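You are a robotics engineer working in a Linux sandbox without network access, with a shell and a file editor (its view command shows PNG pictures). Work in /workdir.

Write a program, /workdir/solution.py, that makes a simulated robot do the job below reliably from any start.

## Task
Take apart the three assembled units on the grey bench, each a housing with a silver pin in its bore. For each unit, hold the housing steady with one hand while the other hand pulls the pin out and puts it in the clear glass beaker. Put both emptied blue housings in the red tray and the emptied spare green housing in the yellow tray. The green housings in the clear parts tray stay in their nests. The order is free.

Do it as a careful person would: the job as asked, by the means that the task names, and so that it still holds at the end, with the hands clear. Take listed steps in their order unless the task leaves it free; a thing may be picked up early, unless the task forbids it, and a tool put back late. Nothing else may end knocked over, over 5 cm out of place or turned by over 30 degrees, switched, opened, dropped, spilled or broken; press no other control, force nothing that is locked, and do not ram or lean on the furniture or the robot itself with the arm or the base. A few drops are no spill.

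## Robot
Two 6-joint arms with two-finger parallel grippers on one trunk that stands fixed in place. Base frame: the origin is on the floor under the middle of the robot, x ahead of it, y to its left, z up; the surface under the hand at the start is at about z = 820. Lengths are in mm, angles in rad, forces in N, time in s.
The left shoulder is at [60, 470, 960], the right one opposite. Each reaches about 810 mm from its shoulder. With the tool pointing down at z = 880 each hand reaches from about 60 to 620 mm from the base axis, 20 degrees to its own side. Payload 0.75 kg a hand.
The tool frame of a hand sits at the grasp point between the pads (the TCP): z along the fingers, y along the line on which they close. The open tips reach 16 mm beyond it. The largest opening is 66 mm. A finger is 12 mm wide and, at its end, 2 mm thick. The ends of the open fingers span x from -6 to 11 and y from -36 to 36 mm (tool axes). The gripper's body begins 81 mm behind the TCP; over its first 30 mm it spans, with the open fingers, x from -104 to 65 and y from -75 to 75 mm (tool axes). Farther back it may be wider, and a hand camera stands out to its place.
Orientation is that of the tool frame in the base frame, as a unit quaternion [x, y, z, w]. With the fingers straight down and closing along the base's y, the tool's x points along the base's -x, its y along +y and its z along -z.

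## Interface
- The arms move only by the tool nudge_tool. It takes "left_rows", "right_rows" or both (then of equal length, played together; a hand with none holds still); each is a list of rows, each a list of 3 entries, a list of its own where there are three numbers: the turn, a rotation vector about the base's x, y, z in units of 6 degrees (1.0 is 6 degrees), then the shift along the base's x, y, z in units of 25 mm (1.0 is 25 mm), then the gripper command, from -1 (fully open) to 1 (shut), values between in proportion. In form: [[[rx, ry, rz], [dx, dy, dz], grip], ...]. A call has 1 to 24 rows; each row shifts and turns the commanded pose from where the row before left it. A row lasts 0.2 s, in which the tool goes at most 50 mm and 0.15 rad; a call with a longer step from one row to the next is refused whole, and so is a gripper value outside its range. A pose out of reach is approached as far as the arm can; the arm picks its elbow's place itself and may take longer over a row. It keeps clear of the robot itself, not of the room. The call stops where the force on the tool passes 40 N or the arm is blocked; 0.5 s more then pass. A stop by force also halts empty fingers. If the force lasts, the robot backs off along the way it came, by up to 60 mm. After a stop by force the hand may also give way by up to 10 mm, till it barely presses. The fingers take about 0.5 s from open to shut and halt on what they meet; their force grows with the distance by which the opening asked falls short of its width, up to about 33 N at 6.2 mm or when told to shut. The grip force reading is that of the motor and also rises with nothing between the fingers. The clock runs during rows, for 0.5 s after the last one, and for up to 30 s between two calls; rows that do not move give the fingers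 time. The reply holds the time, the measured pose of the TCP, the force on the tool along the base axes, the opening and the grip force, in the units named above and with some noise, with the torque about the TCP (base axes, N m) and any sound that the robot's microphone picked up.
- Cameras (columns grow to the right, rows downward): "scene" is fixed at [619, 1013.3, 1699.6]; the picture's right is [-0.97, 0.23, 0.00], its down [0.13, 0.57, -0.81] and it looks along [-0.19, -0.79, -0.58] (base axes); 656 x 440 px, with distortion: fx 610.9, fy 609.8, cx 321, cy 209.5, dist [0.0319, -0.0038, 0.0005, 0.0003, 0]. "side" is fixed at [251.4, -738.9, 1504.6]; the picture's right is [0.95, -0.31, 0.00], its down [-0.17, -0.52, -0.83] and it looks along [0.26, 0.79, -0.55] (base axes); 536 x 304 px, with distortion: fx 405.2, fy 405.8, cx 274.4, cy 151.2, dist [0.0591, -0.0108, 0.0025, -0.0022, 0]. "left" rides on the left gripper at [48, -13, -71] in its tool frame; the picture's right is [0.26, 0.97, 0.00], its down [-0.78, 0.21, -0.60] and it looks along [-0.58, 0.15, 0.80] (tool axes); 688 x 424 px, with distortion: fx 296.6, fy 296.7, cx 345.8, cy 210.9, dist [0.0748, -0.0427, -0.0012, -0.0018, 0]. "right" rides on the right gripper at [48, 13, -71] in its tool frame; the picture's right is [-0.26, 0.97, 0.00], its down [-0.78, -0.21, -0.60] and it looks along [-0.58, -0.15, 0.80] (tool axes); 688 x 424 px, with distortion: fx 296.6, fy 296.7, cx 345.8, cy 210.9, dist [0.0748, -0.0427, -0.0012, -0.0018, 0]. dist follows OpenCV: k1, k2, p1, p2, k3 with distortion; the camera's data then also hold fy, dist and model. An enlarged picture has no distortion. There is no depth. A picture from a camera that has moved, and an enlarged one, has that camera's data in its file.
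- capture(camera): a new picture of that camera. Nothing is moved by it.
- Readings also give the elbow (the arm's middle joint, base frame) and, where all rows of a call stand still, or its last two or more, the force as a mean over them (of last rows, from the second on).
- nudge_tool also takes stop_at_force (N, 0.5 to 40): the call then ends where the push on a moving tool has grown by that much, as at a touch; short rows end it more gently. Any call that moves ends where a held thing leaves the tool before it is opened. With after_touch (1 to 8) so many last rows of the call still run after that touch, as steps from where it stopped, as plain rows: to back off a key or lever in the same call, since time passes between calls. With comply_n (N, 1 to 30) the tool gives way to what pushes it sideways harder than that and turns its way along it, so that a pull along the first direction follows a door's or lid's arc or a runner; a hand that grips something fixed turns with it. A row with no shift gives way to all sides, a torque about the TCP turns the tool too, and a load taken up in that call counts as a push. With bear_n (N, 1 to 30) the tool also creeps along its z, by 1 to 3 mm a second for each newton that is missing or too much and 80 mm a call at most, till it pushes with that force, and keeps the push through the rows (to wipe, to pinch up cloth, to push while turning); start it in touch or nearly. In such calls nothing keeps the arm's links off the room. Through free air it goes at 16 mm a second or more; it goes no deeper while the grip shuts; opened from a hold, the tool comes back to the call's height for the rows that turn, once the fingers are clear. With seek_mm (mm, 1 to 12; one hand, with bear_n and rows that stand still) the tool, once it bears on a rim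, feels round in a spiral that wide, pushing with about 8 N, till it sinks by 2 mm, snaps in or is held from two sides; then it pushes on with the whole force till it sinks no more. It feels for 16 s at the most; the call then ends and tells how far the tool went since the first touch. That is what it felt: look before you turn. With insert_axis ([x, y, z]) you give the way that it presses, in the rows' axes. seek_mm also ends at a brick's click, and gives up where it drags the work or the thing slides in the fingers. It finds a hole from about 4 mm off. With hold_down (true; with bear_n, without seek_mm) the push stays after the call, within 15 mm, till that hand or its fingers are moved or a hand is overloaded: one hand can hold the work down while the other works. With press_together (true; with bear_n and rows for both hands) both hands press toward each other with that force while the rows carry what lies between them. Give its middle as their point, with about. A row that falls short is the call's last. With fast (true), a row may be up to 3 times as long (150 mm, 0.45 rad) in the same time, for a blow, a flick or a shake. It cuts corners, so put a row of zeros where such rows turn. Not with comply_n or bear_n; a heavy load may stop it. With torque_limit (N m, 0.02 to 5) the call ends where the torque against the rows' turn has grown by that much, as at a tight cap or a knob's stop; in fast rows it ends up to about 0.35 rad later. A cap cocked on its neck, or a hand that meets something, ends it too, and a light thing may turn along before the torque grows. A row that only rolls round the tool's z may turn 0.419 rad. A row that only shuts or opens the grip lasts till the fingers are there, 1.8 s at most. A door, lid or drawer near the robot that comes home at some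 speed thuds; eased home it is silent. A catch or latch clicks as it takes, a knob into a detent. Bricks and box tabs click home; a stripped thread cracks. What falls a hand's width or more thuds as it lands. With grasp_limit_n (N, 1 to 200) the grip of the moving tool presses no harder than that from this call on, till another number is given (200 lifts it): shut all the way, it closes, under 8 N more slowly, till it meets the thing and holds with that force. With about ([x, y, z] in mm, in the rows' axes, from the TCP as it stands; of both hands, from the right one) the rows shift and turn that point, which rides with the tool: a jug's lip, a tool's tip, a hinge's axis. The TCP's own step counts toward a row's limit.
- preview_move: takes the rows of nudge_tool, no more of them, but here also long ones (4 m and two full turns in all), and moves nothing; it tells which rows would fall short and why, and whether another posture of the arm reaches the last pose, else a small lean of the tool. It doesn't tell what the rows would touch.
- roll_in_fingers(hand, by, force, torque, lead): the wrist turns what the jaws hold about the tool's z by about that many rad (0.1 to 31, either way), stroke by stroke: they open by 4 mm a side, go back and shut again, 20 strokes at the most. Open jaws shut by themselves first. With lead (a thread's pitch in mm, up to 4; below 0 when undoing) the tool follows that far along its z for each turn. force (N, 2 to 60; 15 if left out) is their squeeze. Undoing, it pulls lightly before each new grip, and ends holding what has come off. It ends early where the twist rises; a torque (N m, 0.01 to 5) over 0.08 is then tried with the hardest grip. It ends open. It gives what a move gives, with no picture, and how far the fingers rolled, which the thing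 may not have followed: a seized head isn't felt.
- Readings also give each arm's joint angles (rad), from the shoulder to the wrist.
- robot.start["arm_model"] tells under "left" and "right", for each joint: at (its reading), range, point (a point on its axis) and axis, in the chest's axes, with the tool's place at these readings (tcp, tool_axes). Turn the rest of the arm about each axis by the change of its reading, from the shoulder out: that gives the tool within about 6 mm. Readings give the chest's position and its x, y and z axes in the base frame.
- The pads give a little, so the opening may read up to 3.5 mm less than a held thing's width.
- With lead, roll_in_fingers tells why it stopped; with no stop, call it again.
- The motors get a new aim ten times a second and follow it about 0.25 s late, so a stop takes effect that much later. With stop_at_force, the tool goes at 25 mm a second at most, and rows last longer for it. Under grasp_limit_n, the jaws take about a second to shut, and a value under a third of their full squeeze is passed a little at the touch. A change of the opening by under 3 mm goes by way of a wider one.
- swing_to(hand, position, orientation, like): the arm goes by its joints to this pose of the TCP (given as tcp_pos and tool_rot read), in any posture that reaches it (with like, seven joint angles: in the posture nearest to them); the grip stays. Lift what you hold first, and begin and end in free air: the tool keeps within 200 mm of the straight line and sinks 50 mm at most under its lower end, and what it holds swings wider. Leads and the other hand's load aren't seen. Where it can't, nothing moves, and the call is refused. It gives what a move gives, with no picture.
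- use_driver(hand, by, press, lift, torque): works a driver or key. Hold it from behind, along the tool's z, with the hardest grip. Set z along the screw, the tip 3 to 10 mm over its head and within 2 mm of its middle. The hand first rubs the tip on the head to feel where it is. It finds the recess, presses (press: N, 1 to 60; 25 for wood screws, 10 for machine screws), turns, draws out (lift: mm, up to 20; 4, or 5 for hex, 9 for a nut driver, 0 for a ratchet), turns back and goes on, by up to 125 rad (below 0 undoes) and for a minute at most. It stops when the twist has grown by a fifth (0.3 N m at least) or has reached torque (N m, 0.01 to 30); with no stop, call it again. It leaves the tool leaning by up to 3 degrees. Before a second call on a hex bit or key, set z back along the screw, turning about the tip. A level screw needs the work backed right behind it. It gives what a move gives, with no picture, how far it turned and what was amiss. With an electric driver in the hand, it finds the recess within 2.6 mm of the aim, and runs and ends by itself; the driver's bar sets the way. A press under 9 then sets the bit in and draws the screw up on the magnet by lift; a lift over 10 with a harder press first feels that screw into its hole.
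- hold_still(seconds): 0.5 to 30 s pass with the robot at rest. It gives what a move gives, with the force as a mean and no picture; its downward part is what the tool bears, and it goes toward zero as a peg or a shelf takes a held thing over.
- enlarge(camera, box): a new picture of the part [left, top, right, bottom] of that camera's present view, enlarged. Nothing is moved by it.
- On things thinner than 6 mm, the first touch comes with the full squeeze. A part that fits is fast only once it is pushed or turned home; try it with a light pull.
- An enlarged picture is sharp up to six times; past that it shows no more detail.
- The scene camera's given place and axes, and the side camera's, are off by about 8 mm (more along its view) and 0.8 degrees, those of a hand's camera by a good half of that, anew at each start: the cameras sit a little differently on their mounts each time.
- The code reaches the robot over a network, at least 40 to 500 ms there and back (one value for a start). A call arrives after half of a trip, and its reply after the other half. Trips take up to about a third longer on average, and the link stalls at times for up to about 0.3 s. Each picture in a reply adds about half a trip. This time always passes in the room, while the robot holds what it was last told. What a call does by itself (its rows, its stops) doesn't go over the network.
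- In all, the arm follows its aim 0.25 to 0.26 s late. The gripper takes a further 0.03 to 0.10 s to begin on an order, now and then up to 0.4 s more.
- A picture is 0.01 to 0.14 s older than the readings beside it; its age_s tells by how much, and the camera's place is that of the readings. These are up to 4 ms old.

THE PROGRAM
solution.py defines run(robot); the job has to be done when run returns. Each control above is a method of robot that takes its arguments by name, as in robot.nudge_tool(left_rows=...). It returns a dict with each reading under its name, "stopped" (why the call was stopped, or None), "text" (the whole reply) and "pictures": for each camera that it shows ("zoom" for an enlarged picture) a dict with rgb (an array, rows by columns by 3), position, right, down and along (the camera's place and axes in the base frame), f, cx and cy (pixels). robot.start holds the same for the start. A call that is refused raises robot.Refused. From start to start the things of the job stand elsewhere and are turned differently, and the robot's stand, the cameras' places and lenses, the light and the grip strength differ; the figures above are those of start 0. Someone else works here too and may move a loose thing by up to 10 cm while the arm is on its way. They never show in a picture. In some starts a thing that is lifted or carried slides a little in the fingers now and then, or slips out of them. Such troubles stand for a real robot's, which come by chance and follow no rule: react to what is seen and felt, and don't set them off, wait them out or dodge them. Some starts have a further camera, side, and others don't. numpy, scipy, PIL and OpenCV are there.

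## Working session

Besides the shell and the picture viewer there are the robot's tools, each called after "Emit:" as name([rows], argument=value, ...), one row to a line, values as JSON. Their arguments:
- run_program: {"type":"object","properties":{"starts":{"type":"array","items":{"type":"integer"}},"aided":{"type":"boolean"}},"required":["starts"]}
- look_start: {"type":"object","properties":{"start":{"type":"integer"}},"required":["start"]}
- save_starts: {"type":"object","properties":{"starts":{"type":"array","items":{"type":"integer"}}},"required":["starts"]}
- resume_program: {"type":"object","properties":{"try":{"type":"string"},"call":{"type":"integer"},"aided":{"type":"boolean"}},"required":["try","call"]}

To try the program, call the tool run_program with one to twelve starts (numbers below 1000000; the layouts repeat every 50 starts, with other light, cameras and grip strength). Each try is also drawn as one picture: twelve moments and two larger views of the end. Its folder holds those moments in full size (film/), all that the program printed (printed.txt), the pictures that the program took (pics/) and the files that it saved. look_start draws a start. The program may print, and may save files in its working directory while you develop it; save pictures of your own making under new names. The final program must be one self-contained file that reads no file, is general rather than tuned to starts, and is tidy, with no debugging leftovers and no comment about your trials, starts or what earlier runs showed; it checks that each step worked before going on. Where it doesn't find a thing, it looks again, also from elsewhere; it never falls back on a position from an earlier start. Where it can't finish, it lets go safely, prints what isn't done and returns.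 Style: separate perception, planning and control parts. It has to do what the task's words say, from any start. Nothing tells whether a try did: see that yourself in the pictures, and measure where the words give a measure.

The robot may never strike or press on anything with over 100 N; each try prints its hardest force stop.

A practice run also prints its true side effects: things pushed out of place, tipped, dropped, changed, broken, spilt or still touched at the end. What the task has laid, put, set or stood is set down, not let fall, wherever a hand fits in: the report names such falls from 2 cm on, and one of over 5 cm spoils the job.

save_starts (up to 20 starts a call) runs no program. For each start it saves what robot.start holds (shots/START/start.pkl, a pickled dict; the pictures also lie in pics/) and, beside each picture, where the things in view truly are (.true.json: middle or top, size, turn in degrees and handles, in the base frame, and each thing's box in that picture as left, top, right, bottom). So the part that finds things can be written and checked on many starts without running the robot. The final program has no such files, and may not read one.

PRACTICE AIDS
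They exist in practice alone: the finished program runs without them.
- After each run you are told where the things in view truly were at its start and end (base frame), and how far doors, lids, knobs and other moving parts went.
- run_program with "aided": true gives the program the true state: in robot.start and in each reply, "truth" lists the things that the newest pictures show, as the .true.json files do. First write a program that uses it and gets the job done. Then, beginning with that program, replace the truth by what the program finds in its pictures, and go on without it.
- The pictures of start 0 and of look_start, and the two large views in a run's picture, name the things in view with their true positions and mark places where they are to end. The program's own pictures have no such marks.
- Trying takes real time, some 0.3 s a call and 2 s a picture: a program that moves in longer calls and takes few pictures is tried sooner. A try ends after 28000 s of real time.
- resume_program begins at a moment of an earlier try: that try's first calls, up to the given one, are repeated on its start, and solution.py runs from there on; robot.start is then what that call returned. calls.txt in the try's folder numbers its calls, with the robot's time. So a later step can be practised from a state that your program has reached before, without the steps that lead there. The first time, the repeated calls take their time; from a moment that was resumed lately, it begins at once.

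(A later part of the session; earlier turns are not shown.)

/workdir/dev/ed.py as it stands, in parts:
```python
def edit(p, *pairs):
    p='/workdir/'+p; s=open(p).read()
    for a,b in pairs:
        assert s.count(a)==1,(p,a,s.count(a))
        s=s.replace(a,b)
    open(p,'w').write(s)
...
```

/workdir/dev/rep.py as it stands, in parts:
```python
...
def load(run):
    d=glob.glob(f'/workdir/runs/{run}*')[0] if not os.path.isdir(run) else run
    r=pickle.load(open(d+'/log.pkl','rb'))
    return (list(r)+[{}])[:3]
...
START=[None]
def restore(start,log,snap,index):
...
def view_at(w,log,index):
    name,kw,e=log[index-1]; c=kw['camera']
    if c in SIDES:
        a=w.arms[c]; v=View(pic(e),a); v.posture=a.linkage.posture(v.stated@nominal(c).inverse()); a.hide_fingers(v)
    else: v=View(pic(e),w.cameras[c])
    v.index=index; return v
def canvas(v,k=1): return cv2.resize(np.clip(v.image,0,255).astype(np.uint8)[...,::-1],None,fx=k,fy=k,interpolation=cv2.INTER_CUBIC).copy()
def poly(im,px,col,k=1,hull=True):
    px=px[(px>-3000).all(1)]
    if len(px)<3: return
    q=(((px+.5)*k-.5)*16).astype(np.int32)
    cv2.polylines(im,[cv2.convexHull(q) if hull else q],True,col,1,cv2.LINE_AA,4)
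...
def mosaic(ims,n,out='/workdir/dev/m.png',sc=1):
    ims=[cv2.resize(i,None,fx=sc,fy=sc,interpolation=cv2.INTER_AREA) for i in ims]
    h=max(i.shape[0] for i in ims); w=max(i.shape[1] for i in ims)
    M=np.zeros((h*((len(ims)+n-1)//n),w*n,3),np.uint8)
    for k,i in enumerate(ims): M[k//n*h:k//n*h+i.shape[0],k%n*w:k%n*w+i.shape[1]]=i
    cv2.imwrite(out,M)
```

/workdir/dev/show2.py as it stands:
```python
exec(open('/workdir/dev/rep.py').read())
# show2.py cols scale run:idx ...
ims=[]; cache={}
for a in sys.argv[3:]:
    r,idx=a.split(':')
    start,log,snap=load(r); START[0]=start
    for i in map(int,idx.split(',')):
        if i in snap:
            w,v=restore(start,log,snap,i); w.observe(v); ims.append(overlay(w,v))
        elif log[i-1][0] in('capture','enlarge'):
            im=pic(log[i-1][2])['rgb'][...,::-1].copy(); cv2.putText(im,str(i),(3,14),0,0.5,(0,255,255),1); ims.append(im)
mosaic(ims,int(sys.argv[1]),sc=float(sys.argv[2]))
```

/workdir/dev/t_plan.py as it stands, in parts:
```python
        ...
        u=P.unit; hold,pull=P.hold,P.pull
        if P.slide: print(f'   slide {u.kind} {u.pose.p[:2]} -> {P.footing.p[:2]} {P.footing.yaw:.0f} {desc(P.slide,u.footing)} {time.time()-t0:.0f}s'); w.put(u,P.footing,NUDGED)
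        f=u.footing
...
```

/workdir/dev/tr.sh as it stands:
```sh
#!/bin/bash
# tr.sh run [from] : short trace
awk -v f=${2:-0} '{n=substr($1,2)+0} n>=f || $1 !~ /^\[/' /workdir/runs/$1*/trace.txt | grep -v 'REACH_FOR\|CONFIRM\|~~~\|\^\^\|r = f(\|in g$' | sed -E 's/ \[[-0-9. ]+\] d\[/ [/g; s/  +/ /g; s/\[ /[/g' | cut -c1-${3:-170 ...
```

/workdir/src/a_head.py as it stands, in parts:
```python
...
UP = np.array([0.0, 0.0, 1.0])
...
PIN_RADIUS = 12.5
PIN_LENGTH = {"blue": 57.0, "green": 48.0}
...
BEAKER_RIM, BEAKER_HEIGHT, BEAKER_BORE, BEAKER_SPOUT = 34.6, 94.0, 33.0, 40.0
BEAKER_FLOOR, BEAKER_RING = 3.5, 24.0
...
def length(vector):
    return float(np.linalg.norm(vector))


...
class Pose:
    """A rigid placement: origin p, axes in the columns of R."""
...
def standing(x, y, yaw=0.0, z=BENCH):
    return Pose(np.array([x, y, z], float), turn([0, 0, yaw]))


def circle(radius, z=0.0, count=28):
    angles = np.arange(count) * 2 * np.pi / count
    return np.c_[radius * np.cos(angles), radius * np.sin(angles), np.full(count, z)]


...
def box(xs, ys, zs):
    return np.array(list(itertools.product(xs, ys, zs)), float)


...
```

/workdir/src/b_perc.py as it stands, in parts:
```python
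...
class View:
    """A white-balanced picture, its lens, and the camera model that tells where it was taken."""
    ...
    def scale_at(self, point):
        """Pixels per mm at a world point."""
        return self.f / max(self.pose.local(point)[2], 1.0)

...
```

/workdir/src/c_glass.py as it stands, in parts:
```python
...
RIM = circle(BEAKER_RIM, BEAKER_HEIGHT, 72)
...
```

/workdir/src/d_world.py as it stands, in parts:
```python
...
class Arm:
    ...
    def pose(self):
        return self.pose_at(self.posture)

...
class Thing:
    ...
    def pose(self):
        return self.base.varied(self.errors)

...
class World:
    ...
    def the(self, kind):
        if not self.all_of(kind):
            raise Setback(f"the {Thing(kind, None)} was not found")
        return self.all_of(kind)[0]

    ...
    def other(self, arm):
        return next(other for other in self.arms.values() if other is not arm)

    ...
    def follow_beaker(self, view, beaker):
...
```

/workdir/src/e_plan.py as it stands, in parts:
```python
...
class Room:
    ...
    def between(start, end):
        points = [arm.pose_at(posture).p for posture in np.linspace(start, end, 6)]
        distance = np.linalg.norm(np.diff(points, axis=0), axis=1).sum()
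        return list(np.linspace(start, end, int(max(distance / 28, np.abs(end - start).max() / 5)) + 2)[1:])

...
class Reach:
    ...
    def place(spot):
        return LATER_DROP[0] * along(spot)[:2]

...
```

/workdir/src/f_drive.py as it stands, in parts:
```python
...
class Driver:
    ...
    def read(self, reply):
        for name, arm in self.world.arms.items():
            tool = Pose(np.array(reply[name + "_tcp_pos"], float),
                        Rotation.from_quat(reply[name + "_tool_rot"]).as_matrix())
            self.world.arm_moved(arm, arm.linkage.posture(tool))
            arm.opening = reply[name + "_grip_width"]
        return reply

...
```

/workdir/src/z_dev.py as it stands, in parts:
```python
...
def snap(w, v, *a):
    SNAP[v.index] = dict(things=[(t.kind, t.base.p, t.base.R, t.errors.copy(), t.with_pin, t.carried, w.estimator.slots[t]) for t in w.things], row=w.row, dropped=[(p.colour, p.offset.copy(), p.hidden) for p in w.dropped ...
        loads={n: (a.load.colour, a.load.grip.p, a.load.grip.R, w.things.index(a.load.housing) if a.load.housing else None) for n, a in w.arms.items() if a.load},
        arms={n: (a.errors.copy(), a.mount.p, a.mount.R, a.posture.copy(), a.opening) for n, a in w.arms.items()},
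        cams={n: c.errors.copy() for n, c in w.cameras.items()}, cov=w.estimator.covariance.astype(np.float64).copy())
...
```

```bash
cd /workdir; dev/tr.sh 020_start25 183 200 | head -42; echo; dev/tr.sh 020_start67 196 200 | head -70
```

```text
[185] see left #185 red [-1.6 -3.1] y-0 | blue [-3.5 -2. ] y-0
[186] TAKE_STOCK cpu 60
[187] see fixed #187 red [-1.6 -3.1] y-0 | yellow [-1.8 -0.6] y0 | blue [-3.2 -3.7] y-1 | blue [-3.6 -2.2] y-0 | green [-2.5 -0.1] y-0 | beaker [-3.1 -3.1]
[188] see fixed #188 red [-1.6 -3.2] y-0 | yellow [-1.7 -0.6] y0 | blue [-3.2 -3.7] y-1 | blue [-3.6 -2.2] y-0 | green [-2.5 -0.1] y-0 | beaker [-2.5 -2. ]
[189] pins [([-12.0, -10.0], True), ([16.0, -6.0], True), ([-0.0, 16.0], True)] true [([0, 14, 32], 0), ([15, -8, 32], 0), ([-12, -11, 28], 0)]
[189] PICK_UP blue cpu 62
[191] see right #191 red? [-1.6 -3.2] y-0 | yellow [-1.7 -0.6] y0 | blue? [-3.3 -3.7] y-1 | blue [-3.6 -2.1] y-0 | green [-2.5 -0.2] y-0
[192] go right x1 1.1 [0. -0.5 -1. ]
[193] see right #193 yellow [-1.7 -0.5] y0 | blue [-3.7 -2.1] y-0
[194] go right x1 1.5 [-1.4 0.1 -0.4]
[195] opening right 27.700000000000003 -> 46.9
[195] SETBACK the right hand missed the housing
[196] opening right 66.0 -> 66.4
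[199] TAKE_STOCK cpu 68
[200] see fixed #200 red [-1.6 -3.2] y-0 | yellow [-1.7 -0.5] y0 | blue [-3.3 -3.8] y-1 | blue? [-1.7 -3.1] y-3 | green [-2.4 -0.1] y-0 | beaker [-2. -2.2]
[201] see fixed #201 red [-1.6 -3.2] y-0 | yellow [-1.7 -0.5] y0 | blue [-3.2 -3.8] y-1 | blue [-2.1 -3.3] y-3 | green [-2.4 -0.1] y-0 | beaker [-1.9 -1.9]
[202] pins [([-12.0, -10.0], True), ([16.0, -7.0], True), ([-0.0, 16.0], True)] true [([0, 14, 32], 0), ([15, -8, 32], 0), ([-12, -11, 28], 0)]
[202] PICK_UP blue cpu 70
[204] see right #204 red? [-1.6 -3.2] y-0 | yellow [-1.7 -0.4] y0 | blue? [-3.2 -3.8] y-1 | blue? [-2.1 -3.3] y-3 | green [-2.4 -0.1] y-0
[206] put blue [404.9 -168.3 818.8] -> [402.1 -167.5 818.8] 100
[206] see right #206 red? [-1.5 -3.2] y-0 | yellow [-1.8 -0.3] y0 | blue [-3.2 -3.9] y-1 | blue [-5. -2.3] y-0 | green [-2.4 -0. ] y-0
[208] go right x1 1.1 [-0.9 -0.2 -0.7]
[209] see right #209 yellow [-1.8 -0.3] y-0 | blue [-4.8 -2.3] y-0
[210] go right x1 0.7 [-0.6 -0.3 -0.2]
[211] opening right 27.700000000000003 -> 34.8
[212] SET_DOWN right cpu 76
[215] see right #215 red [-1.6 -3.2] y-0
[222] go right x6 8.4 [2.2 -0.4 8.1]
[222] SETBACK the right hand did not get to its place
[226] TAKE_STOCK cpu 78
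[227] see fixed #227 red [-0.6 -3.2] y-0 | yellow [-1.8 -0.3] y-0 | blue [-2.3 -3.9] y-1 | green [-2.4 0. ] y-0 | beaker [-1.8 -2. ]
[228] see fixed #228 red [-0.6 -3.2] y-0 | yellow [-1.7 -0.3] y-0 | blue [-2.3 -4. ] y-1 | green [-2.4 0. ] y-0 | beaker [-1.8 -1.9]
[229] pins [([-12.0, -10.0], True), ([16.0, -7.0], True), ([-0.0, 16.0], True)] true [([0, 14, 32], 0), ([15, -8, 32], 0), ([-12, -11, 28], 0)]
[229] SET_DOWN right cpu 79
[231] see right #231 red [-0.7 -3.1] y-0
[238] go right x6 11.4 [3.6 0. 10.8]
[238] SETBACK the right hand did not get to its place
[242] TAKE_STOCK cpu 80
[243] see fixed #243 red [-0.7 -4.2] y-0 | yellow [-1.8 -0.3] y-0 | blue [-2.4 -4.9] y-1 | green [-2.4 0.1] y-0 | beaker [-1.8 -2. ]
[244] see fixed #244 red [-0.7 -4.2] y-0 | yellow [-1.8 -0.3] y-0 | blue [-2.4 -5. ] y-1 | green [-2.4 0.1] y-0 | beaker [-1.7 -1.9]
[245] pins [([-12.0, -10.0], True), ([17.0, -6.0], True), ([-0.0, 16.0], True)] true [([0, 14, 32], 0), ([15, -8, 32], 0), ([-12, -11, 28], 0)]
[245] SET_DOWN right cpu 82

[196] touch to [354.8 14.8 823.9] F [0.8, -0.4, 7.8] [-7.3, -6.3, 0.1]
[197] opening right 39.5 -> 47.1
[197] PULL left blue cpu 63
[199] see left #199 red [-3.2 -3. ] y0 | blue [-6.4 -1.1] y-1
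[201] go left x2 2.8 [-0.2 -1.3 2.5]
[202] see left #202 red [-3.1 -3. ] y0 | blue [-4. -1.9] y-0 | blue? [-6.3 -0.9] y-1
[203] go left x1 1.2 [-0.3 0.5 -1.1]
[204] opening left 16.5 -> 23.9
[205] STOP stopped in row 8 (left hand): the held thing left the tool; the commanded pose is now the measured one
[205] SETBACK the left arm was stopped in row 8 (left hand): the held thing left the tool; the commanded pose is now the measured one
[206] opening left 46.0 -> 46.1
[210] opening right 66.0 -> 66.3
[213] TAKE_STOCK cpu 65
[214] see fixed #214 red [-3.1 -3.1] y0 | yellow [-2.2 2.1] y-0 | blue [-3.9 -1.8] y-0 | blue [-4.9 0. ] y-1 | green [-2.2 1.5] y-1 | beaker [-3.2 -0.4]
[215] see fixed #215 red [-3.1 -3. ] y0 | yellow [-2.3 2.2] y-0 | blue [-4. -2.] y-0 | blue [-4.6 0.9] y-1 | green [-2.3 1.6] y-0
[216] pins [([-13.0, -17.0], True), ([17.0, -2.0], True)] true [([16, 0, 32], 0)]
[216] TAKE_APART cpu 66
[216] HOLD right blue cpu 67
[218] see right #218 yellow [-2.2 2.2] y-0 | blue [-4.6 0.8] y-1
[219] go right x1 2.6 [2.1 -1.4 0.5]
[220] see right #220 yellow [-2.2 2.3] y-0 | blue [-4.6 0.6] y-1
[222] go right x2 1.4 [0.2 -0.8 -1.1]
[222] touch from [355.4 15.3 826. ]
[224] touch to [355.3 14.9 824.5] F [-2.7, -4.9, 8.1] [-4.8, -3.8, 0.6]
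[225] opening right 39.5 -> 46.7
[225] PULL left blue cpu 69
[227] see left #227 red [-3. -3.] y0 | blue [-4.6 -0. ] y-0
[229] go left x2 1.9 [0.1 -0.9 1.7]
[230] see left #230 red [-2.8 -3. ] y0 | blue [-3.9 -2. ] y-0 | blue [-4.2 0.6] y1
[232] go left x2 1.0 [-0.6 0. 0.8]
[233] opening left 16.5 -> 23.7
[234] STOP stopped in row 8 (left hand): the held thing left the tool; the commanded pose is now the measured one
[234] SETBACK the left arm was stopped in row 8 (left hand): the held thing left the tool; the commanded pose is now the measured one
[235] opening left 46.0 -> 45.9
[240] opening right 66.0 -> 66.2
[243] TAKE_STOCK cpu 70
[244] see fixed #244 red [-2.9 -3.1] y0 | yellow [-2.2 2.4] y-0 | blue [-3.9 -2. ] y-0 | blue [-4.7 0.5] y0 | green [-2.2 1.7] y-0 | beaker [-3.1 -0.4]
[245] see fixed #245 red [-2.9 -3.1] y0 | yellow [-2.3 2.4] y-0 | blue [-3.9 -2.1] y-0 | blue [-4.5 1.2] y0 | green [-2.3 1.7] y-0
[246] pins [([-13.0, -17.0], True), ([17.0, -2.0], True)] true [([16, 0, 32], 0)]
[246] TAKE_APART cpu 71
[246] HOLD right blue cpu 72
[248] see right #248 yellow [-2.3 2.4] y-0 | blue [-4.5 1.2] y0
[249] go right x1 2.1 [-0.2 -2.1 0.2]
[250] see right #250 yellow [-2.3 2.4] y-0 | blue [-4.5 1.1] y0
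[252] go right x2 0.9 [-0.5 0.7 -0.3]
[252] touch from [356. 17.3 826.8]
[254] touch to [355.6 16.4 824. ] F [-3.7, -4.7, 8.7] [-4.9, -4.9, -0.6]
[255] opening right 39.5 -> 46.9
[255] PULL left blue cpu 73
[257] see left #257 red [-2.9 -2.9] y0 | blue [-5.6 -0.6] y-1
[258] go left x1 2.1 [-0.9 -0.6 -1.8]
[259] see left #259 red [-2.8 -3. ] y0 | blue? [-3.9 -2. ] y-0 | blue [-5.5 0.4] y-0
[260] go left x1 1.4 [1.2 -0.3 -0.7]
[261] opening left 16.5 -> 24.2
[263] DROP left cpu 74
[265] see left #265 red [-2.9 -3. ] y0 | blue? [-4. -1.9] y-0 | beaker [-3.2 -0.1]
[267] see left #267 red [-3. -2.9] y0 | blue [-4. -1.8] y-0 | beaker [-3.1 -0.1]
[269] go left x1 2.8 [-0.2 -0.9 -2.7]
[272] go left x3 0.8 [-0.2 -0. 0.8]
[273] go left x1 1.2 [0.9 -0.2 0.7]
[274] opening left 29.5 -> 30.1
[279] see left #279 red [-2.9 -3. ] y0
[281] opening right 66.0 -> 65.3
[284] see right #284 yellow [-2.4 2.6] y-0 | blue [-4.3 0.1] y-0
[285] TAKE_STOCK cpu 77
[286] see fixed #286 red [-2.9 -3. ] y0 | yellow [-2.4 2.6] y-0 | blue [-3.9 -1.9] y-0 | blue [-4.1 0.4] y-0 | green [-2.4 2. ] y-0 | beaker [-3.9 -1. ]
[287] see fixed #287 red [-3. -3.] y0 | yellow [-2.4 2.6] y-0 | blue [-3.9 -1.9] y-0 | blue [-4. 0.5] y-0 | green [-2.4 2. ] y-0
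[288] pins [([-13.0, -17.0], True), ([16.0, -2.0], True), ([-6.0, 18.0], True)] true [([15, 0, 32], 0), ([-7, 17, 32], 0)]
[288] PICK_UP blue cpu 78
[290] see right #290 yellow [-2.5 2.7] y-0 | blue [-4.1 0.4] y-0 | green [-2.4 2. ] y-0
```

```bash
cd /workdir; for s in 24 26 27 28; do grep -A6 "opening.*29.5" runs/020_start$s/trace.txt | grep "see" | cut -c1-40 | tr '\n' ' '; echo; done; OMP_NUM_THREADS=1 python dev/show2.py 3 0.7 020_start24:54,122,191 020_start26:50,117,218
```

```text
[54]   see right #54 yellow [582.  176.8 [59]   see left #59 red [ 582.  -190.9   [61]   see fixed #61 red [ 581.6 -191.   [62]   see fixed #62 red [ 581.2 -191.1  [122]   see right #122 red? [ 580.2 -190 [127]   see left #127 red [ 580.3 -190.3 [129]   see fixed #129 red [ 580.2 -190. [130]   see fixed #130 red [ 580.2 -190. [191]   see right #191 beaker [632.  -16 [196]   see left #196 red? [ 578.9 -190. [198]   see fixed #198 red [ 578.9 -190. [199]   see fixed #199 red [ 578.9 -190. 
[51]   see right #51 yellow [594.4 152.9 [56]   see left #56 red [ 588.  -197.6   [58]   see fixed #58 red [ 587.9 -197.8  [59]   see fixed #59 red [ 587.9 -197.9  [117]   see right #117 red? [ 588.3 -197 [122]   see left #122 red [ 588.1 -197.8 [124]   see fixed #124 red [ 588.  -197. [125]   see fixed #125 red [ 588.  -197. [218]   see right #218 red? [ 588.2 -197 [220]   see fixed #220 red [ 588.2 -197. [221]   see fixed #221 red [ 588.2 -198. 
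[64]   see right #64 yellow [679.7 149.3 [69]   see left #69 red [ 570.3 -236.1   [71]   see fixed #71 red [ 570.2 -236.4  [72]   see fixed #72 red [ 570.1 -236.4  [146]   see right #146 yellow [678.1 150 [148]   see fixed #148 red [ 569.8 -235. [149]   see fixed #149 red [ 569.8 -235. [202]   see left #202 red [ 569.1 -234.9 [207]   see right #207 red? [ 569.1 -234 [209]   see fixed #209 red [ 569.  -234. [210]   see fixed #210 red [ 569.  -235. 
[54]   see right #54 yellow? [637.2  77. [59]   see left #59 red [ 521.9 -187.5   [61]   see fixed #61 red [ 521.9 -187.6  [62]   see fixed #62 red [ 521.8 -187.6  [117]   see right #117 beaker [676.4 -99 [122]   see left #122 red [ 520.8 -187.3 [124]   see fixed #124 red [ 520.8 -187. [125]   see fixed #125 red [ 520.9 -187. [226]   see right #226 yellow? [636.5  7 [228]   see fixed #228 red [ 520.1 -187. [229]   see fixed #229 red [ 520.1 -187. 
[54]   see right #54 yellow [582.  176.8 820.3] d[ 2.  -0.2] y1 | beaker [628.2 -13.7 820.3] d[-1.8 -7.7]
[122]   see right #122 red? [ 580.2 -190.3  821.3] d[-0.8 -4.3] y-1
[191]   see right #191 beaker [632.  -16.2 819.8] d[-1.  -6.2]
[117]   see right #117 red? [ 588.3 -197.9  821.1] d[-2.7 -6.9] y-1 | yellow? [594.8 152.8 820.5] d[-2.2 -4.2] y-0 | beaker [622.2 -15.9 819.8] d[-3.8 -6.9]
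[218]   see right #218 red? [ 588.2 -197.9  821.1] d[-2.8 -6.9] y-1 | beaker [625.8 -21.3 819.8] d[-3.2 -5.3]
```

View /workdir/dev/m.png

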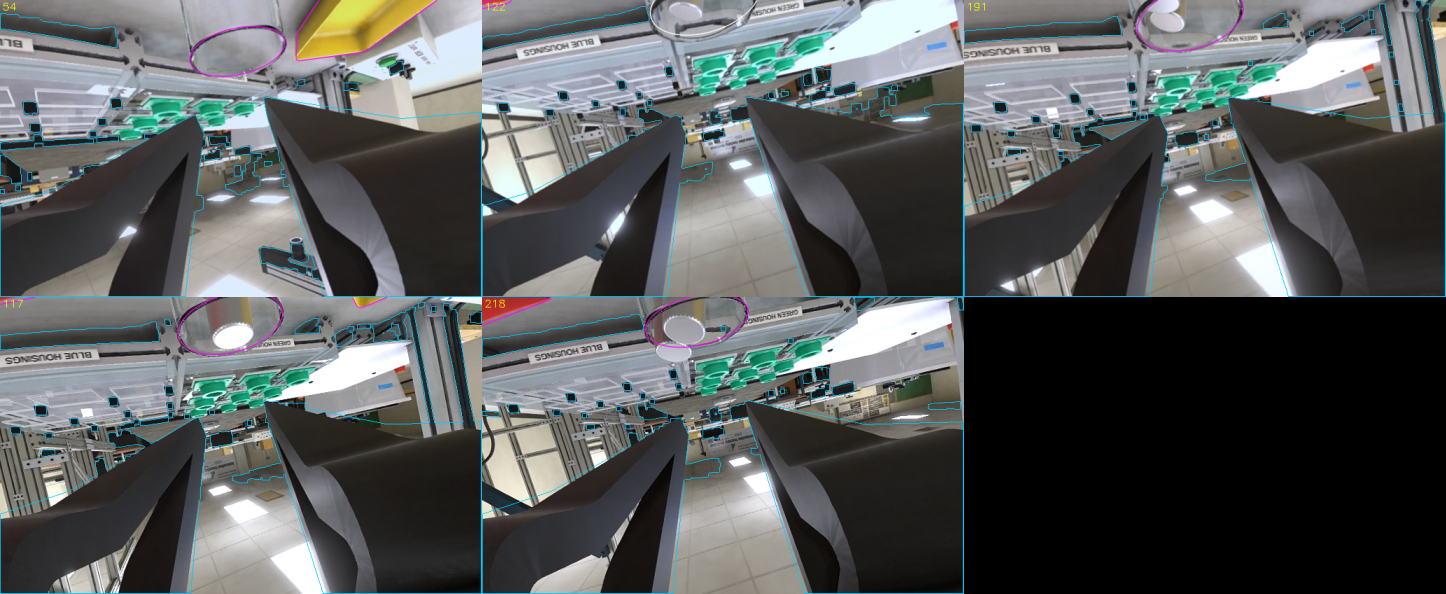

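```bash
cd /workdir; cat > dev/mkcu.py <<'E'
# collect beaker close-ups with truth
exec(open('/workdir/dev/rep.py').read())
VERBOSE=False
out=[]
for d in sorted(sum([glob.glob(f'/workdir/runs/{r}*') for r in sys.argv[1:]],[])):
    try: start,log,snap=load(d)
    except Exception: continue
    START[0]=start; last=None
    for i,(name,kw,e) in enumerate(log,1):
        if name!='enlarge' or not isinstance(e,dict): continue
        j=max(k for k in snap if k<i)
        cols=[p[0] for p in snap[j].get('dropped',[])]
        if not cols: continue
        T=e.get('truth') or []
        B=[t for t in T if t['name']=='lab beaker']
        if not B: continue
        B=np.array(B[0]['centre'][:2]+[820.])
        P=[(t['name'][0],np.array(t['centre'])-B,t['tilt'],t['yaw']) for t in T if 'pin' in t['name'] and length((np.array(t['centre'])-B)[:2])<36]
        key=(len(cols),tuple(sorted((int(p[1][2])//6,int(p[2])//10) for p in P)),kw['camera'])
        if key==last: continue
        last=key
        w,_=restore(start,log,snap,j); v=view_at(w,log,i); b=w.the('beaker'); w.follow_beaker(v,b)
        if b.measured_in is not v: w.follow_beaker(v,b)
        if b.measured_in is not v: print('unmeasured',d[-11:],i); continue
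        out.append(dict(name=f'{d[-11:]} {i}'.strip('/'),pic=dict(log[i-1][2]['pictures']['zoom']),cam=(v.pose.p,v.pose.R),beaker=b.pose.p,cols=cols,true=P,side='side' in start['pictures']))
pickle.dump(out,open('/workdir/dev/cu.pkl','wb')); print(len(out),np.mean([o['side'] for o in out]))
E
OMP_NUM_THREADS=1 timeout 550 python dev/mkcu.py 017 018 019 020; python - <<'E'
import pickle
s,l,sn=pickle.load(open('/workdir/runs/020_start24/log.pkl','rb'))
e=l[60][2]; print([t for t in e['truth'] if 'pin' in t['name']])
o=pickle.load(open('/workdir/dev/cu.pkl','rb')); import cv2; print(cv2.imdecode(o[0]['pic']['rgb'],1).shape, o[0]['pic']['f'])
E
```

```text
93 1.0
[{'name': 'aluminium pin', 'centre': [410.0, -150.0, 848.0], 'size': [25.0, 25.0, 57.0], 'yaw': -90.0, 'tilt': 0, 'foot_top_z': [820.0, 877.0]}, {'name': 'aluminium pin', 'centre': [410.0, -20.0, 848.0], 'size': [25.0, 25.0, 57.0], 'yaw': -90.0, 'tilt': 0, 'foot_top_z': [820.0, 877.0]}, {'name': 'short aluminium pin', 'centre': [625.0, -6.0, 836.0], 'size': [25.0, 25.0, 48.0], 'yaw': -46.0, 'tilt': 90, 'foot_top_z': [819.0, 854.0]}]
(444, 656, 3) 3427.6
```

```bash
cd /workdir; python - <<'E'
import pickle,glob
r=[]
for f in sorted(glob.glob('shots/*/start.pkl')):
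    s=pickle.load(open(f,'rb')); r.append((f.split('/')[1],'side' in s['pictures'], s['pictures']['scene']['rgb'].shape[:2], round(s['pictures']['scene']['f'])))
print(r)
for f in sorted(glob.glob('runs/020*/log.pkl')):
    s=pickle.load(open(f,'rb'))[0]; print(f[5:17],[(k,p['rgb'].shape[:2],round(p['f']),[round(x) for x in p['position']]) for k,p in s['pictures'].items() if k in('scene','side')])
E
```

```text
[('0', True, (440, 656), 611), ('1', True, (440, 656), 611), ('10', True, (440, 656), 542), ('11', True, (440, 656), 600), ('12', True, (440, 656), 449), ('13', True, (440, 656), 548), ('14', True, (440, 656), 558), ('15', True, (440, 656), 611), ('16', True, (440, 656), 520), ('17', True, (440, 656), 611), ('18', True, (440, 656), 611), ('19', True, (440, 656), 490), ('2', True, (440, 656), 611), ('20', True, (440, 656), 594), ('21', True, (440, 656), 555), ('22', True, (440, 656), 611), ('23', True, (440, 656), 544), ('24', True, (440, 656), 566), ('25', True, (440, 656), 605), ('26', True, (440, 656), 611), ('27', True, (440, 656), 611), ('28', True, (440, 656), 611), ('29', True, (440, 656), 552), ('3', True, (440, 656), 559), ('4', True, (440, 656), 557), ('5', True, (440, 656), 570), ('6', True, (440, 656), 600), ('7', True, (440, 656), 581), ('8', True, (440, 656), 609), ('9', True, (440, 656), 481)]
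020_start22/ [('scene', (440, 656), 611, [303, -659, 1567]), ('side', (304, 536), 362, [722, 678, 1567])]
020_start23/ [('scene', (440, 656), 544, [903, 284, 1671]), ('side', (304, 536), 314, [676, -612, 1656])]
020_start24/ [('scene', (440, 656), 566, [709, 530, 1658]), ('side', (304, 536), 405, [955, -640, 1911])]
020_start25/ [('scene', (440, 656), 605, [918, 391, 1558]), ('side', (304, 536), 384, [178, 599, 1474])]
020_start26/ [('scene', (440, 656), 611, [656, -865, 1851]), ('side', (304, 536), 405, [205, 867, 1852])]
020_start27/ [('scene', (440, 656), 611, [635, 692, 1962]), ('side', (304, 536), 297, [734, -465, 1688])]
020_start28/ [('scene', (440, 656), 611, [450, 830, 1761]), ('side', (304, 536), 332, [918, 131, 1620])]
020_start29/ [('scene', (440, 656), 552, [707, 593, 1606]), ('side', (304, 536), 352, [442, -527, 1683])]
020_start60/ [('scene', (440, 656), 501, [555, -733, 1485]), ('side', (304, 536), 374, [333, 681, 1485])]
020_start61/ [('scene', (440, 656), 504, [656, -522, 1627]), ('side', (304, 536), 405, [568, 558, 1653])]
020_start62/ [('scene', (440, 656), 575, [596, 477, 1751]), ('side', (304, 536), 285, [764, -359, 1751])]
020_start67/ [('scene', (440, 656), 580, [436, -683, 1538]), ('side', (304, 536), 365, [375, 781, 1538])]
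```

```bash
cd /workdir; cat > dev/pinf.py <<'E'
def unit_vectors(vectors):
    return vectors / np.maximum(np.linalg.norm(vectors, axis=-1, keepdims=True), 1e-9)


def pin_outlines(pins, size, eye):
    """Two polylines for each pin (middle, axis) as seen from a point: its near end, and its sides and far end."""
    middles, axes = pins[:, None, :3], pins[:, None, 3:]
    rays = middles - eye
    axes = axes * np.where((axes * rays).sum(2, keepdims=True) > 0, -1, 1)
    sideways = unit_vectors(np.cross(axes, rays))
    frames = np.concatenate([sideways, np.cross(sideways, axes), axes], 1)
    ring, flank = circle(PIN_RADIUS - 0.6, size / 2, 20), np.linspace(size / 2 - 2, 2 - size / 2, 8)
    far = circle(PIN_RADIUS - 0.3, 0.5 - size / 2, 16)[15:8:-1]
    rest = np.vstack([np.c_[np.tile([PIN_RADIUS, 0], (8, 1)), flank], far, np.c_[np.tile([-PIN_RADIUS, 0], (8, 1)), flank[::-1]]])
    return [middles + line.astype(np.float32) @ frames for line in (np.vstack([ring, ring[:1]]), rest)]


class EdgeMap:
    """The direction and strength of a view's edges, for scoring where a pin might be."""

    def __init__(self, view, point):
        self.view, self.pose, self.scale = view, view.pose, view.scale_at(point)
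        sigma = max(0.7, SIG * self.scale)
        light = np.log(view.image + 25)
        down, right = (ndimage.gaussian_filter(light, (sigma, sigma, 0), order=order) * sigma for order in ((1, 0, 0), (0, 1, 0)))
        square = np.mean((right + 1j * down) ** 2, 2)
        self.field = square / (np.abs(square) + G0 ** 2)
        self.open = ~view.nearly_hidden

    def explain(self, points, width=None):
        mask = np.zeros(self.open.shape, np.uint8)
        pixels = np.round(self.view.pixels(points, self.pose)).astype(np.int32)
        if width is None:
            cv2.fillConvexPoly(mask, cv2.convexHull(pixels), 1)
            cv2.polylines(mask, [cv2.convexHull(pixels)], True, 1, int(2.5 * self.scale) + 1)
        else:
            cv2.polylines(mask, [pixels], True, 1, int(width * self.scale) + 1)
        self.open &= mask == 0

    def blur(self, tolerance):
        field = ndimage.gaussian_filter(self.field * self.open, tolerance * self.scale) if tolerance else self.field * self.open
        self.blurred = np.pad(field * (1 + tolerance * GAIN), 1)

    def scores(self, pins, size):
        total = []
        for line in pin_outlines(pins, size, self.pose.p):
            pixels = self.view.pixels(line, self.pose)
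            steps = np.diff(pixels[..., 0] + 1j * pixels[..., 1])
            x, y = np.moveaxis(np.clip((pixels[:, 1:] + pixels[:, :-1]) / 2 + 1.5, 0, self.view.size + 1).astype(int), 2, 0)
            total.append(np.mean(-(self.blurred[y, x] * steps.conj() ** 2).real / (np.abs(steps) ** 2 + 1e-9), 1))
        return WEND * total[0] + (1 - WEND) * total[1]


def best_pin(maps, size, guesses, penalty, random):
    """The pin that fits the edges best, refined from the most promising guesses, and its score."""
    def rate(pins):
        return np.concatenate([np.mean([edges.scores(part, size) for edges in maps], 0) - penalty(part)
                               for part in np.array_split(pins, len(pins) // 8000 + 1)])

    pins = guesses
    for keep, tolerance, spreads in ((150, 1.5, (2.5, 1.5)), (30, 0.7, (1.5, 1.0, 0.7)), (6, 0, (1.5, 1.0, 0.6, 0.4, 0.3))):
        for edges in maps:
            edges.blur(tolerance)
        pins = pins[np.argsort(-rate(pins))[:keep]]
        for spread in spreads:
            count = 6000 // keep
            noise = random.normal(0, spread, (len(pins), count, 6)) * [1, 1, 1, 0.03, 0.03, 0.03] * (random.random((len(pins), count, 1)))
            noise[..., :3] += random.normal(0, spread, (len(pins), count, 1)) * unit_vectors(pins[:, None, :3] - maps[0].pose.p)
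            noise[:, 0] = 0
            trials = pins[:, None] + noise
            trials[..., 3:] = unit_vectors(trials[..., 3:])
            rates = rate(trials.reshape(-1, 6)).reshape(len(pins), -1)
            pins = trials[np.arange(len(pins)), rates.argmax(1)]
    best = rates.max(1).argmax()
    return pins[best], rates.max()


def pin_bounds(pins, size):
    """Each pin's lowest level, and its greatest distance from the z axis below the rim."""
    middles, axes = pins[:, :3], pins[:, 3:]
    lowest = middles[:, 2] - size / 2 * np.abs(axes[:, 2]) - PIN_RADIUS * np.hypot(axes[:, 0], axes[:, 1])
    widest = 0
    for sign in (-1, 1):
        end = middles + sign * (size / 2 - 1) * axes
        outward = unit_vectors(end * [1, 1, 0])
        edge = end + PIN_RADIUS * unit_vectors(outward - axes * (outward * axes).sum(1, keepdims=True))
        widest = np.maximum(widest, np.hypot(edge[:, 0], edge[:, 1]) - 0.6 * np.maximum(0, edge[:, 2] - BEAKER_HEIGHT))
    return lowest, widest


def overlap(pins, size, other, other_size):
    """Roughly how deep each pin lies in another."""
    steps = np.linspace(-1, 1, 4)[:, None]
    own = pins[:, None, :3] + steps * (size / 2 - PIN_RADIUS) * pins[:, None, 3:] - other[:3]
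    nearest = np.clip(own @ other[3:], PIN_RADIUS - other_size / 2, other_size / 2 - PIN_RADIUS)[..., None] * other[3:]
    return 2 * PIN_RADIUS - np.linalg.norm(own - nearest, axis=2).min(1)


def pins_in_beaker(views, beaker, colours):
    random, found, colours = np.random.default_rng(0), [], list(colours)
    maps = [EdgeMap(view, beaker.p) for view in views]
    origin = np.r_[beaker.p, 0, 0, 0]
    for edges in maps:
        edges.explain(beaker.place(RIM), 4.5)
    while colours:
        results = []
        for colour in set(colours):
            size = PIN_LENGTH[colour]

            def penalty(pins):
                lowest, widest = pin_bounds(pins - origin, size)
                wrong = [BEAKER_FLOOR - lowest, widest - BEAKER_BORE] + [overlap(pins, size, pin, PIN_LENGTH[c]) for c, pin, _ in found]
                return 0.03 * np.maximum(np.array(wrong) - 1, 0).sum(0) + LOW * (lowest if len(total) > 1 else 8 * lowest)
            total = [0] * (len(found) + len(colours))
            grid = box(np.arange(-21, 22, 1.5), np.arange(-21, 22, 1.5), [BEAKER_FLOOR + size / 2])
            guesses = np.c_[random.uniform([-22, -22, 14], [22, 22, 95], (300000, 3)), unit_vectors(random.normal(size=(300000, 3)) * [1, 1, 1.5])]
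            lowest, widest = pin_bounds(guesses, size)
            guesses[:, 2] -= np.where(lowest < 12, lowest - BEAKER_FLOOR, 0)
            guesses = guesses[(widest < BEAKER_BORE + 2) & (lowest < (12 if len(total) == 1 else 65))][:NG]
            guesses = np.vstack([np.c_[grid, np.tile(UP, (len(grid), 1))], guesses]) + origin
            pin, score = best_pin(maps, size, guesses, penalty, random)
            results.append((colour, pin, score))
        colour, pin, score = max(results, key=lambda result: result[2])
        colours.remove(colour); found.append((colour, pin, score))
        for edges in maps:
            edges.explain(np.vstack(pin_outlines(pin[None], PIN_LENGTH[colour], edges.pose.p), ).reshape(-1, 3) if 0 else np.concatenate(pin_outlines(pin[None], PIN_LENGTH[colour], edges.pose.p), 1)[0])
    return found
SIG,G0,GAIN,WEND,LOW,NG=0.35,0.012,0.5,0.5,0.001,50000
E
cat > dev/t_pin.py <<'E'
exec(open('/workdir/dev/rep.py').read())
if os.environ.get('OLD','1')=='1': exec(open('/workdir/dev/pinf.py').read())
exec(os.environ.get('SET',''))
D=pickle.load(open('/workdir/dev/cu.pkl','rb')); ims=[]; bad=0; n=0
class Cam:
    errors=None
    def __init__(s,p): s.p=p
    def viewpoint(s,v,e): return s.p
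for k in eval(sys.argv[1]):
    o=D[k]; v=View(dict(o['pic'],rgb=cv2.imdecode(o['pic']['rgb'],1)),Cam(Pose(*o['cam']))); t0=time.time()
    B=standing(*o['beaker'][:2],0,o['beaker'][2]); F=pins_in_beaker([v],B,o['cols'])
    errs=[min(length(p[:3]-B.p-t[1]) for c,p,s in F) for t in o['true']]
    wrong=any(e>5 for e in errs); bad+=wrong; n+=1
    if wrong or len(sys.argv)>2:
        print(k,o['name'],f'{time.time()-t0:.0f}s',[f"{c[0]}{(p[:3]-B.p).round().astype(int)} t{np.degrees(np.arccos(abs(p[5]))):.0f} {s:.2f}" for c,p,s in F],'true',[f'{t[0]}{t[1].astype(int)} t{t[2]}' for t in o['true']],np.round(errs))
        im=canvas(v)
        for c,p,s in F:
            for l in pin_outlines(p[None],PIN_LENGTH[c],v.pose.p): poly(im,v.pixels(l[0]),(0,255,0) if c=='green' else (255,128,0),hull=False)
        h,w=im.shape[:2]; im=cv2.resize(im[h//8:-h//8,w//2-h*3//10:w//2+h*3//10],(250,312),interpolation=cv2.INTER_AREA); cv2.putText(im,str(k),(3,14),0,0.5,(0,255,255),1); ims.append(im)
print('bad',bad,'of',n)
if ims: mosaic(ims[:18],6,os.environ.get('OUT','/workdir/dev/m.png'))
E
OMP_NUM_THREADS=1 timeout 550 python dev/t_pin.py "range(0,12)" 1
```

```text
0 018_start0 57 1s ['b[  7 -14  32] t2 0.57'] true ['a[  7 -15  32] t0'] [1.]
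1 018_start0 119 3s ['b[-17  -4  33] t6 0.68', 'b[ 11 -13  32] t6 0.51'] true ['a[ 10 -13  32] t0', 'a[-19  -3  32] t0'] [1. 2.]
2 018_start0 183 7s ['b[ 0  5 47] t90 0.64', 'b[-5  0 15] t90 0.55', 'g[-9  3 77] t82 0.46'] true ['a[  9 -13  32] t0', 'a[-18  -3  32] t0'] [25. 22.]
3 018_start3 62 1s ['g[-6 -8 29] t38 0.56'] true ['s[-10   6  28] t0'] [15.]
4 018_start3 124 4s ['g[-18   7  28] t6 0.68', 'b[11 11 42] t3 0.62'] true ['a[14  0 32] t0', 's[-16   4  28] t0'] [15.  4.]
5 018_start3 190 7s ['b[-14  -5  35] t40 0.68', 'g[17 -3 29] t9 0.61', 'b[-11  -4  70] t45 0.56'] true ['a[ -7 -18  32] t0', 'a[15  1 32] t0', 's[-16   5  28] t0'] [15.  6. 12.]
6 018_start4 79 1s ['g[ 4 -1 16] t89 0.49'] true ['s[ 5 -2 17] t90'] [2.]
7 018_start4 137 4s ['b[-14   8  34] t5 0.64', 'g[ -2 -13  61] t53 0.37'] true ['a[-14  10  32] t0', 's[ 6 -6 16] t90'] [ 3. 31.]
8 018_start4 209 6s ['g[13 -5 58] t13 0.66', 'b[-14  12  32] t7 0.55', 'b[-1 11 95] t57 0.45'] true ['a[ 13 -13  57] t5', 'a[-13   9  32] t0'] [8. 4.]
9 018_start7 63 1s ['b[17  6 31] t1 0.74'] true ['a[16  5 32] t0'] [2.]
10 018_start7 135 3s ['b[-8 19 31] t1 0.85', 'b[ 1 -4 28] t90 0.60'] true ['a[16  3 32] t0', 'a[-8 18 32] t0'] [17.  1.]
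11 018_start7 227 8s ['b[-8 19 32] t1 0.79', 'b[ 1 -6 26] t89 0.66', 'g[14 -2 69] t42 0.54'] true ['a[17  3 32] t0', 'a[-7 18 32] t0', 's[-15  -8  28] t0'] [19.  1. 16.]
bad 8 of 12
```

View /workdir/dev/m.png

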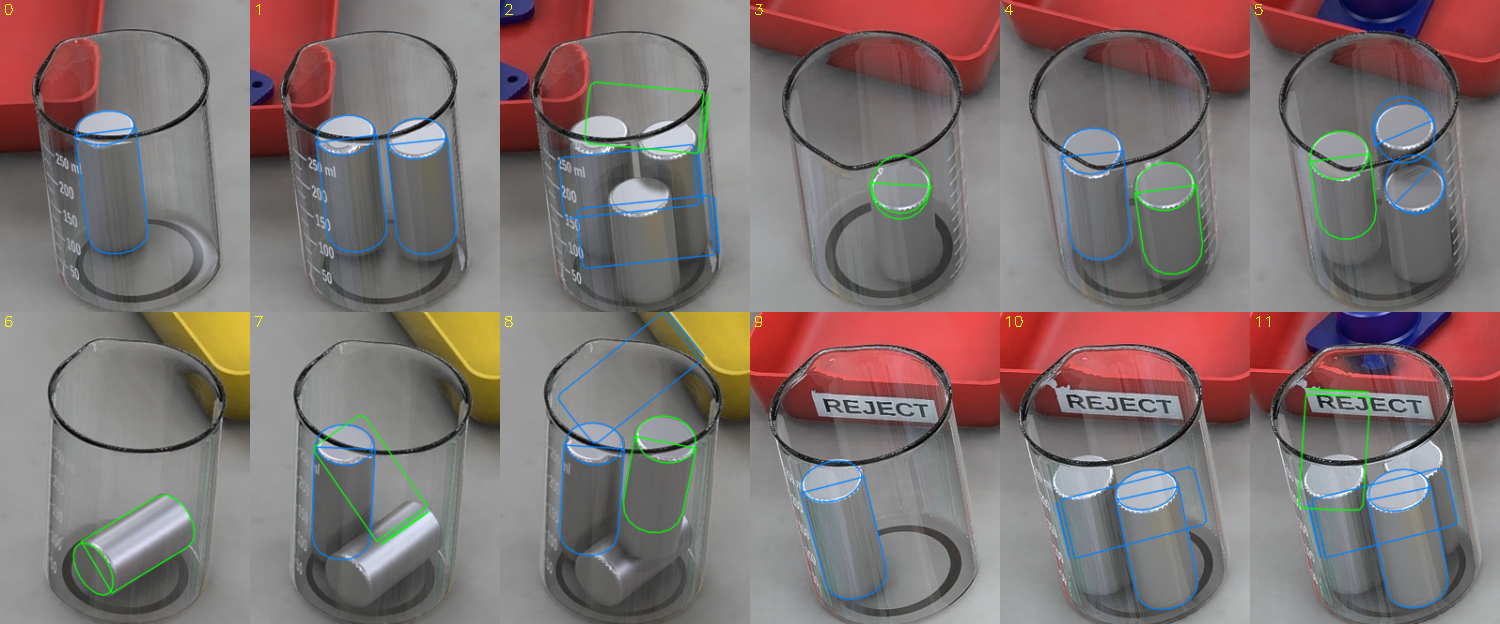

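```bash
cd /workdir; python - <<'E'
import sys; sys.path.insert(0,'dev'); from ed import *
between('dev/pinf.py',"    def scores(self, pins, size):","def best_pin",'''    def scores(self, pins, size):
        """The evidence along each pin's outline; stretches that fall together count once."""
        facing = np.abs((unit_vectors(pins[:, :3] - self.pose.p) * pins[:, 3:]).sum(1))
        shares = WEND * np.minimum(1, 0.3 + 1.5 * facing), np.minimum(1, 4 * (1 - facing))
        total = 0
        for line, share in zip(pin_outlines(pins, size, self.pose.p), shares):
            pixels = self.view.pixels(line, self.pose)
            steps = np.diff(pixels[..., 0] + 1j * pixels[..., 1])
            x, y = np.moveaxis(np.clip((pixels[:, 1:] + pixels[:, :-1]) / 2 + 1.5, 0, self.view.size + 1).astype(int), 2, 0)
            spans = np.abs(steps) + 1e-9
            total += share * (-(self.blurred[y, x] * steps.conj() ** 2).real / spans - BIAS * spans * self.padded[y, x]).sum(1)
        return total / self.scale / 200


''')
edit('dev/pinf.py',("        self.blurred = np.pad","        self.padded = np.pad(self.open, 1)\n        self.blurred = np.pad"),
("0.35,0.012,0.5,0.5,0.001,50000","0.35,0.012,0.5,1.6,0.001,50000\nBIAS,STAND=0.2,0.1"),
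("8 * lowest)","8 * lowest) - STAND * np.exp(-(1 - np.abs(pins[:, 5])) / 0.002 - (lowest - BEAKER_FLOOR) ** 2 / 8)"))
E
(OMP_NUM_THREADS=1 OUT=/workdir/dev/m1.png timeout 550 python dev/t_pin.py "range(0,93,2)" > /tmp/a.txt &  OMP_NUM_THREADS=1 timeout 550 python dev/t_pin.py "range(1,93,2)" > /tmp/b.txt; wait); cat /tmp/a.txt /tmp/b.txt | cut -c1-230
```

```text
4 018_start3 124 5s ['g[-19   9  28] t1 0.58', 'b[14  3 32] t2 0.56'] true ['a[14  0 32] t0', 's[-16   4  28] t0'] [3. 5.]
8 018_start4 209 8s ['b[-14  10  32] t0 0.55', 'b[13  7 40] t4 0.47', 'g[-19 -14  27] t1 0.23'] true ['a[ 13 -13  57] t5', 'a[-13   9  32] t0'] [26.  1.]
20 019_start10 196 6s ['g[ 6 20 28] t1 0.51', 'b[-10   3  60] t29 0.47', 'b[21 -7 32] t1 0.25'] true ['a[ 1 13 83] t28', 'a[-2 -8 32] t48', 's[ 5 16 28] t1'] [27. 23.  5.]
22 019_start11 144 4s ['b[ -9 -15  32] t3 0.71', 'g[-7  9 92] t1 0.55'] true ['a[-3 20 80] t3', 's[-3  2 28] t0'] [17. 19.]
26 019_start12 206 7s ['b[-1 18 32] t0 0.58', 'b[-3 -9 32] t2 0.30', 'g[22  0 27] t1 0.22'] true ['a[  0 -18  57] t4', 'a[-3 18 32] t0'] [26.  2.]
32 019_start14 184 9s ['g[-13   4  42] t6 0.61', 'b[ 10 -13  32] t1 0.56', 'b[ 7 20 32] t1 0.22'] true ['a[ 10 -17  32] t0', 'a[-18  -4  32] t0'] [ 4. 13.]
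40 019_start17 139 5s ['b[  1 -14  50] t17 0.67', 'g[-20  -4  28] t1 0.24'] true ['a[  0 -15  55] t15'] [5.]
46 019_start19 177 10s ['b[-17  -1  32] t0 0.59', 'g[10 14 28] t1 0.43', 'b[22 -6 32] t1 0.26'] true ['a[  9 -17  32] t0', 'a[-16  -1  32] t0', 's[11 15 28] t0'] [17.  2.  1.]
48 019_start20 121 3s ['b[-19   4  32] t1 0.57', 'b[  7 -14  32] t1 0.41'] true ['a[ 11 -16  32] t0', 'a[-15   0  32] t0'] [5. 6.]
50 019_start21 61 1s ['b[ 6  8 33] t10 0.52'] true ['a[ 6  2 32] t0'] [6.]
62 020_start24 131 4s ['b[17  6 61] t15 0.68', 'g[ 4  7 21] t88 0.32'] true ['a[15 -4 55] t17', 's[-6  3 16] t90'] [11. 12.]
68 020_start26 126 4s ['b[-18   5  66] t3 0.65', 'g[ 2  4 27] t1 0.42'] true ['a[-18  -7  80] t4', 's[ 2  4 28] t0'] [19.  1.]
70 020_start26 222 7s ['b[ 9  8 48] t15 0.57', 'b[-11 -16  86] t18 0.47', 'g[-18 -11  28] t1 0.25'] true ['a[  9 -16  79] t16', 'a[-13  -4  76] t20', 's[11 13 28] t0'] [21. 15. 21.]
72 020_start27 150 4s ['b[18  8 32] t1 0.51', 'g[-9  3 29] t37 0.30'] true ['a[-10  11  35] t30', 's[17  4 28] t0'] [10.  6.]
76 020_start28 212 4s ['g[-16  12  28] t1 0.62', 'b[-1  6 92] t16 0.49'] true ['a[  6 -12  77] t20', 's[-13  10  28] t0'] [24.  4.]
80 020_start29 199 6s ['g[  5 -20  28] t2 0.60', 'b[-19   5  32] t1 0.48', 'b[20 -1 32] t0 0.32'] true ['a[  7 -14  32] t0', 'a[-18   5  32] t0', 's[10 15 28] t0'] [ 7.  1. 19.]
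84 020_start61 62 1s ['g[ 9  8 28] t7 0.54'] true ['s[ 8 13 28] t0'] [5.]
86 020_start61 192 7s ['b[14  3 32] t1 0.47', 'b[-17   1  32] t1 0.46', 'g[ -4 -19  28] t1 0.14'] true ['a[  2 -15  32] t0', 'a[-18   5  32] t0', 's[12 14 28] t0'] [ 8.  4. 12.]
bad 18 of 47
5 018_start3 190 7s ['b[14  7 32] t1 0.56', 'g[-18   9  28] t1 0.50', 'b[ -8 -15  32] t0 0.46'] true ['a[ -7 -18  32] t0', 'a[15  1 32] t0', 's[-16   5  28] t0'] [3. 6. 5.]
7 018_start4 137 5s ['b[-14   9  32] t1 0.60', 'g[-19 -15  27] t1 0.22'] true ['a[-14  10  32] t0', 's[ 6 -6 16] t90'] [ 1. 29.]
17 018_start9 181 9s ['b[-8  4 39] t9 0.66', 'g[18  5 27] t0 0.50', 'b[ -3 -21  32] t0 0.15'] true ['a[19  2 32] t0', 'a[-8 15 32] t0', 's[ -3 -17  28] t0'] [ 6. 13.  6.]
19 019_start10 127 4s ['g[ 6 19 27] t1 0.58', 'b[-3 -3 36] t38 0.51'] true ['a[-5 -8 34] t37', 's[ 5 15 28] t0'] [5. 4.]
21 019_start11 67 1s ['g[-4 -6 27] t1 0.65'] true ['s[-3  1 28] t0'] [7.]
35 019_start15 194 9s ['g[-7 21 30] t3 0.59', 'b[16 -8 32] t1 0.51', 'b[-21   1  32] t1 0.20'] true ['a[-8 17 32] t0', 'a[-14 -13  32] t0', 's[16 -1 28] t0'] [ 4. 16.  8.]
61 020_start24 63 2s ['g[-3  5 17] t88 0.51'] true ['s[-5  0 16] t90'] [6.]
63 020_start24 200 7s ['b[17  6 60] t15 0.65', 'b[-9 -6 64] t11 0.61', 'g[ 3  7 18] t82 0.29'] true ['a[-11 -16  57] t12', 'a[15 -3 55] t17'] [13. 10.]
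69 020_start26 203 4s ['b[-12  -1  67] t21 0.49', 'g[ 9 11 27] t2 0.40'] true ['a[-13  -5  76] t22', 's[10 13 28] t0'] [10.  2.]
73 020_start27 211 7s ['b[  4 -17  32] t1 0.56', 'g[18  5 28] t1 0.30', 'b[ 0 22 31] t0 0.29'] true ['a[  4 -15  32] t0', 'a[-10  11  35] t30', 's[18  5 28] t0'] [ 2. 15.  0.]
77 020_start28 230 8s ['b[ 9 17 81] t20 0.52', 'g[-16  11  28] t0 0.51', 'b[  2 -19  72] t12 0.45'] true ['a[13 13 79] t23', 'a[  3 -13  77] t17', 's[-13  11  28] t0'] [6. 8. 3.]
83 020_start60 184 9s ['b[-5 -6 45] t12 0.50', 'g[-18  13  27] t0 0.30', 'b[20  1 32] t0 0.26'] true ['a[ -5 -20  56] t9'] [18.]
85 020_start61 129 4s ['b[14  2 32] t0 0.52', 'g[-19   7  28] t0 0.49'] true ['a[-17   5  32] t0', 's[13 13 28] t0'] [ 5. 12.]
bad 13 of 46
```

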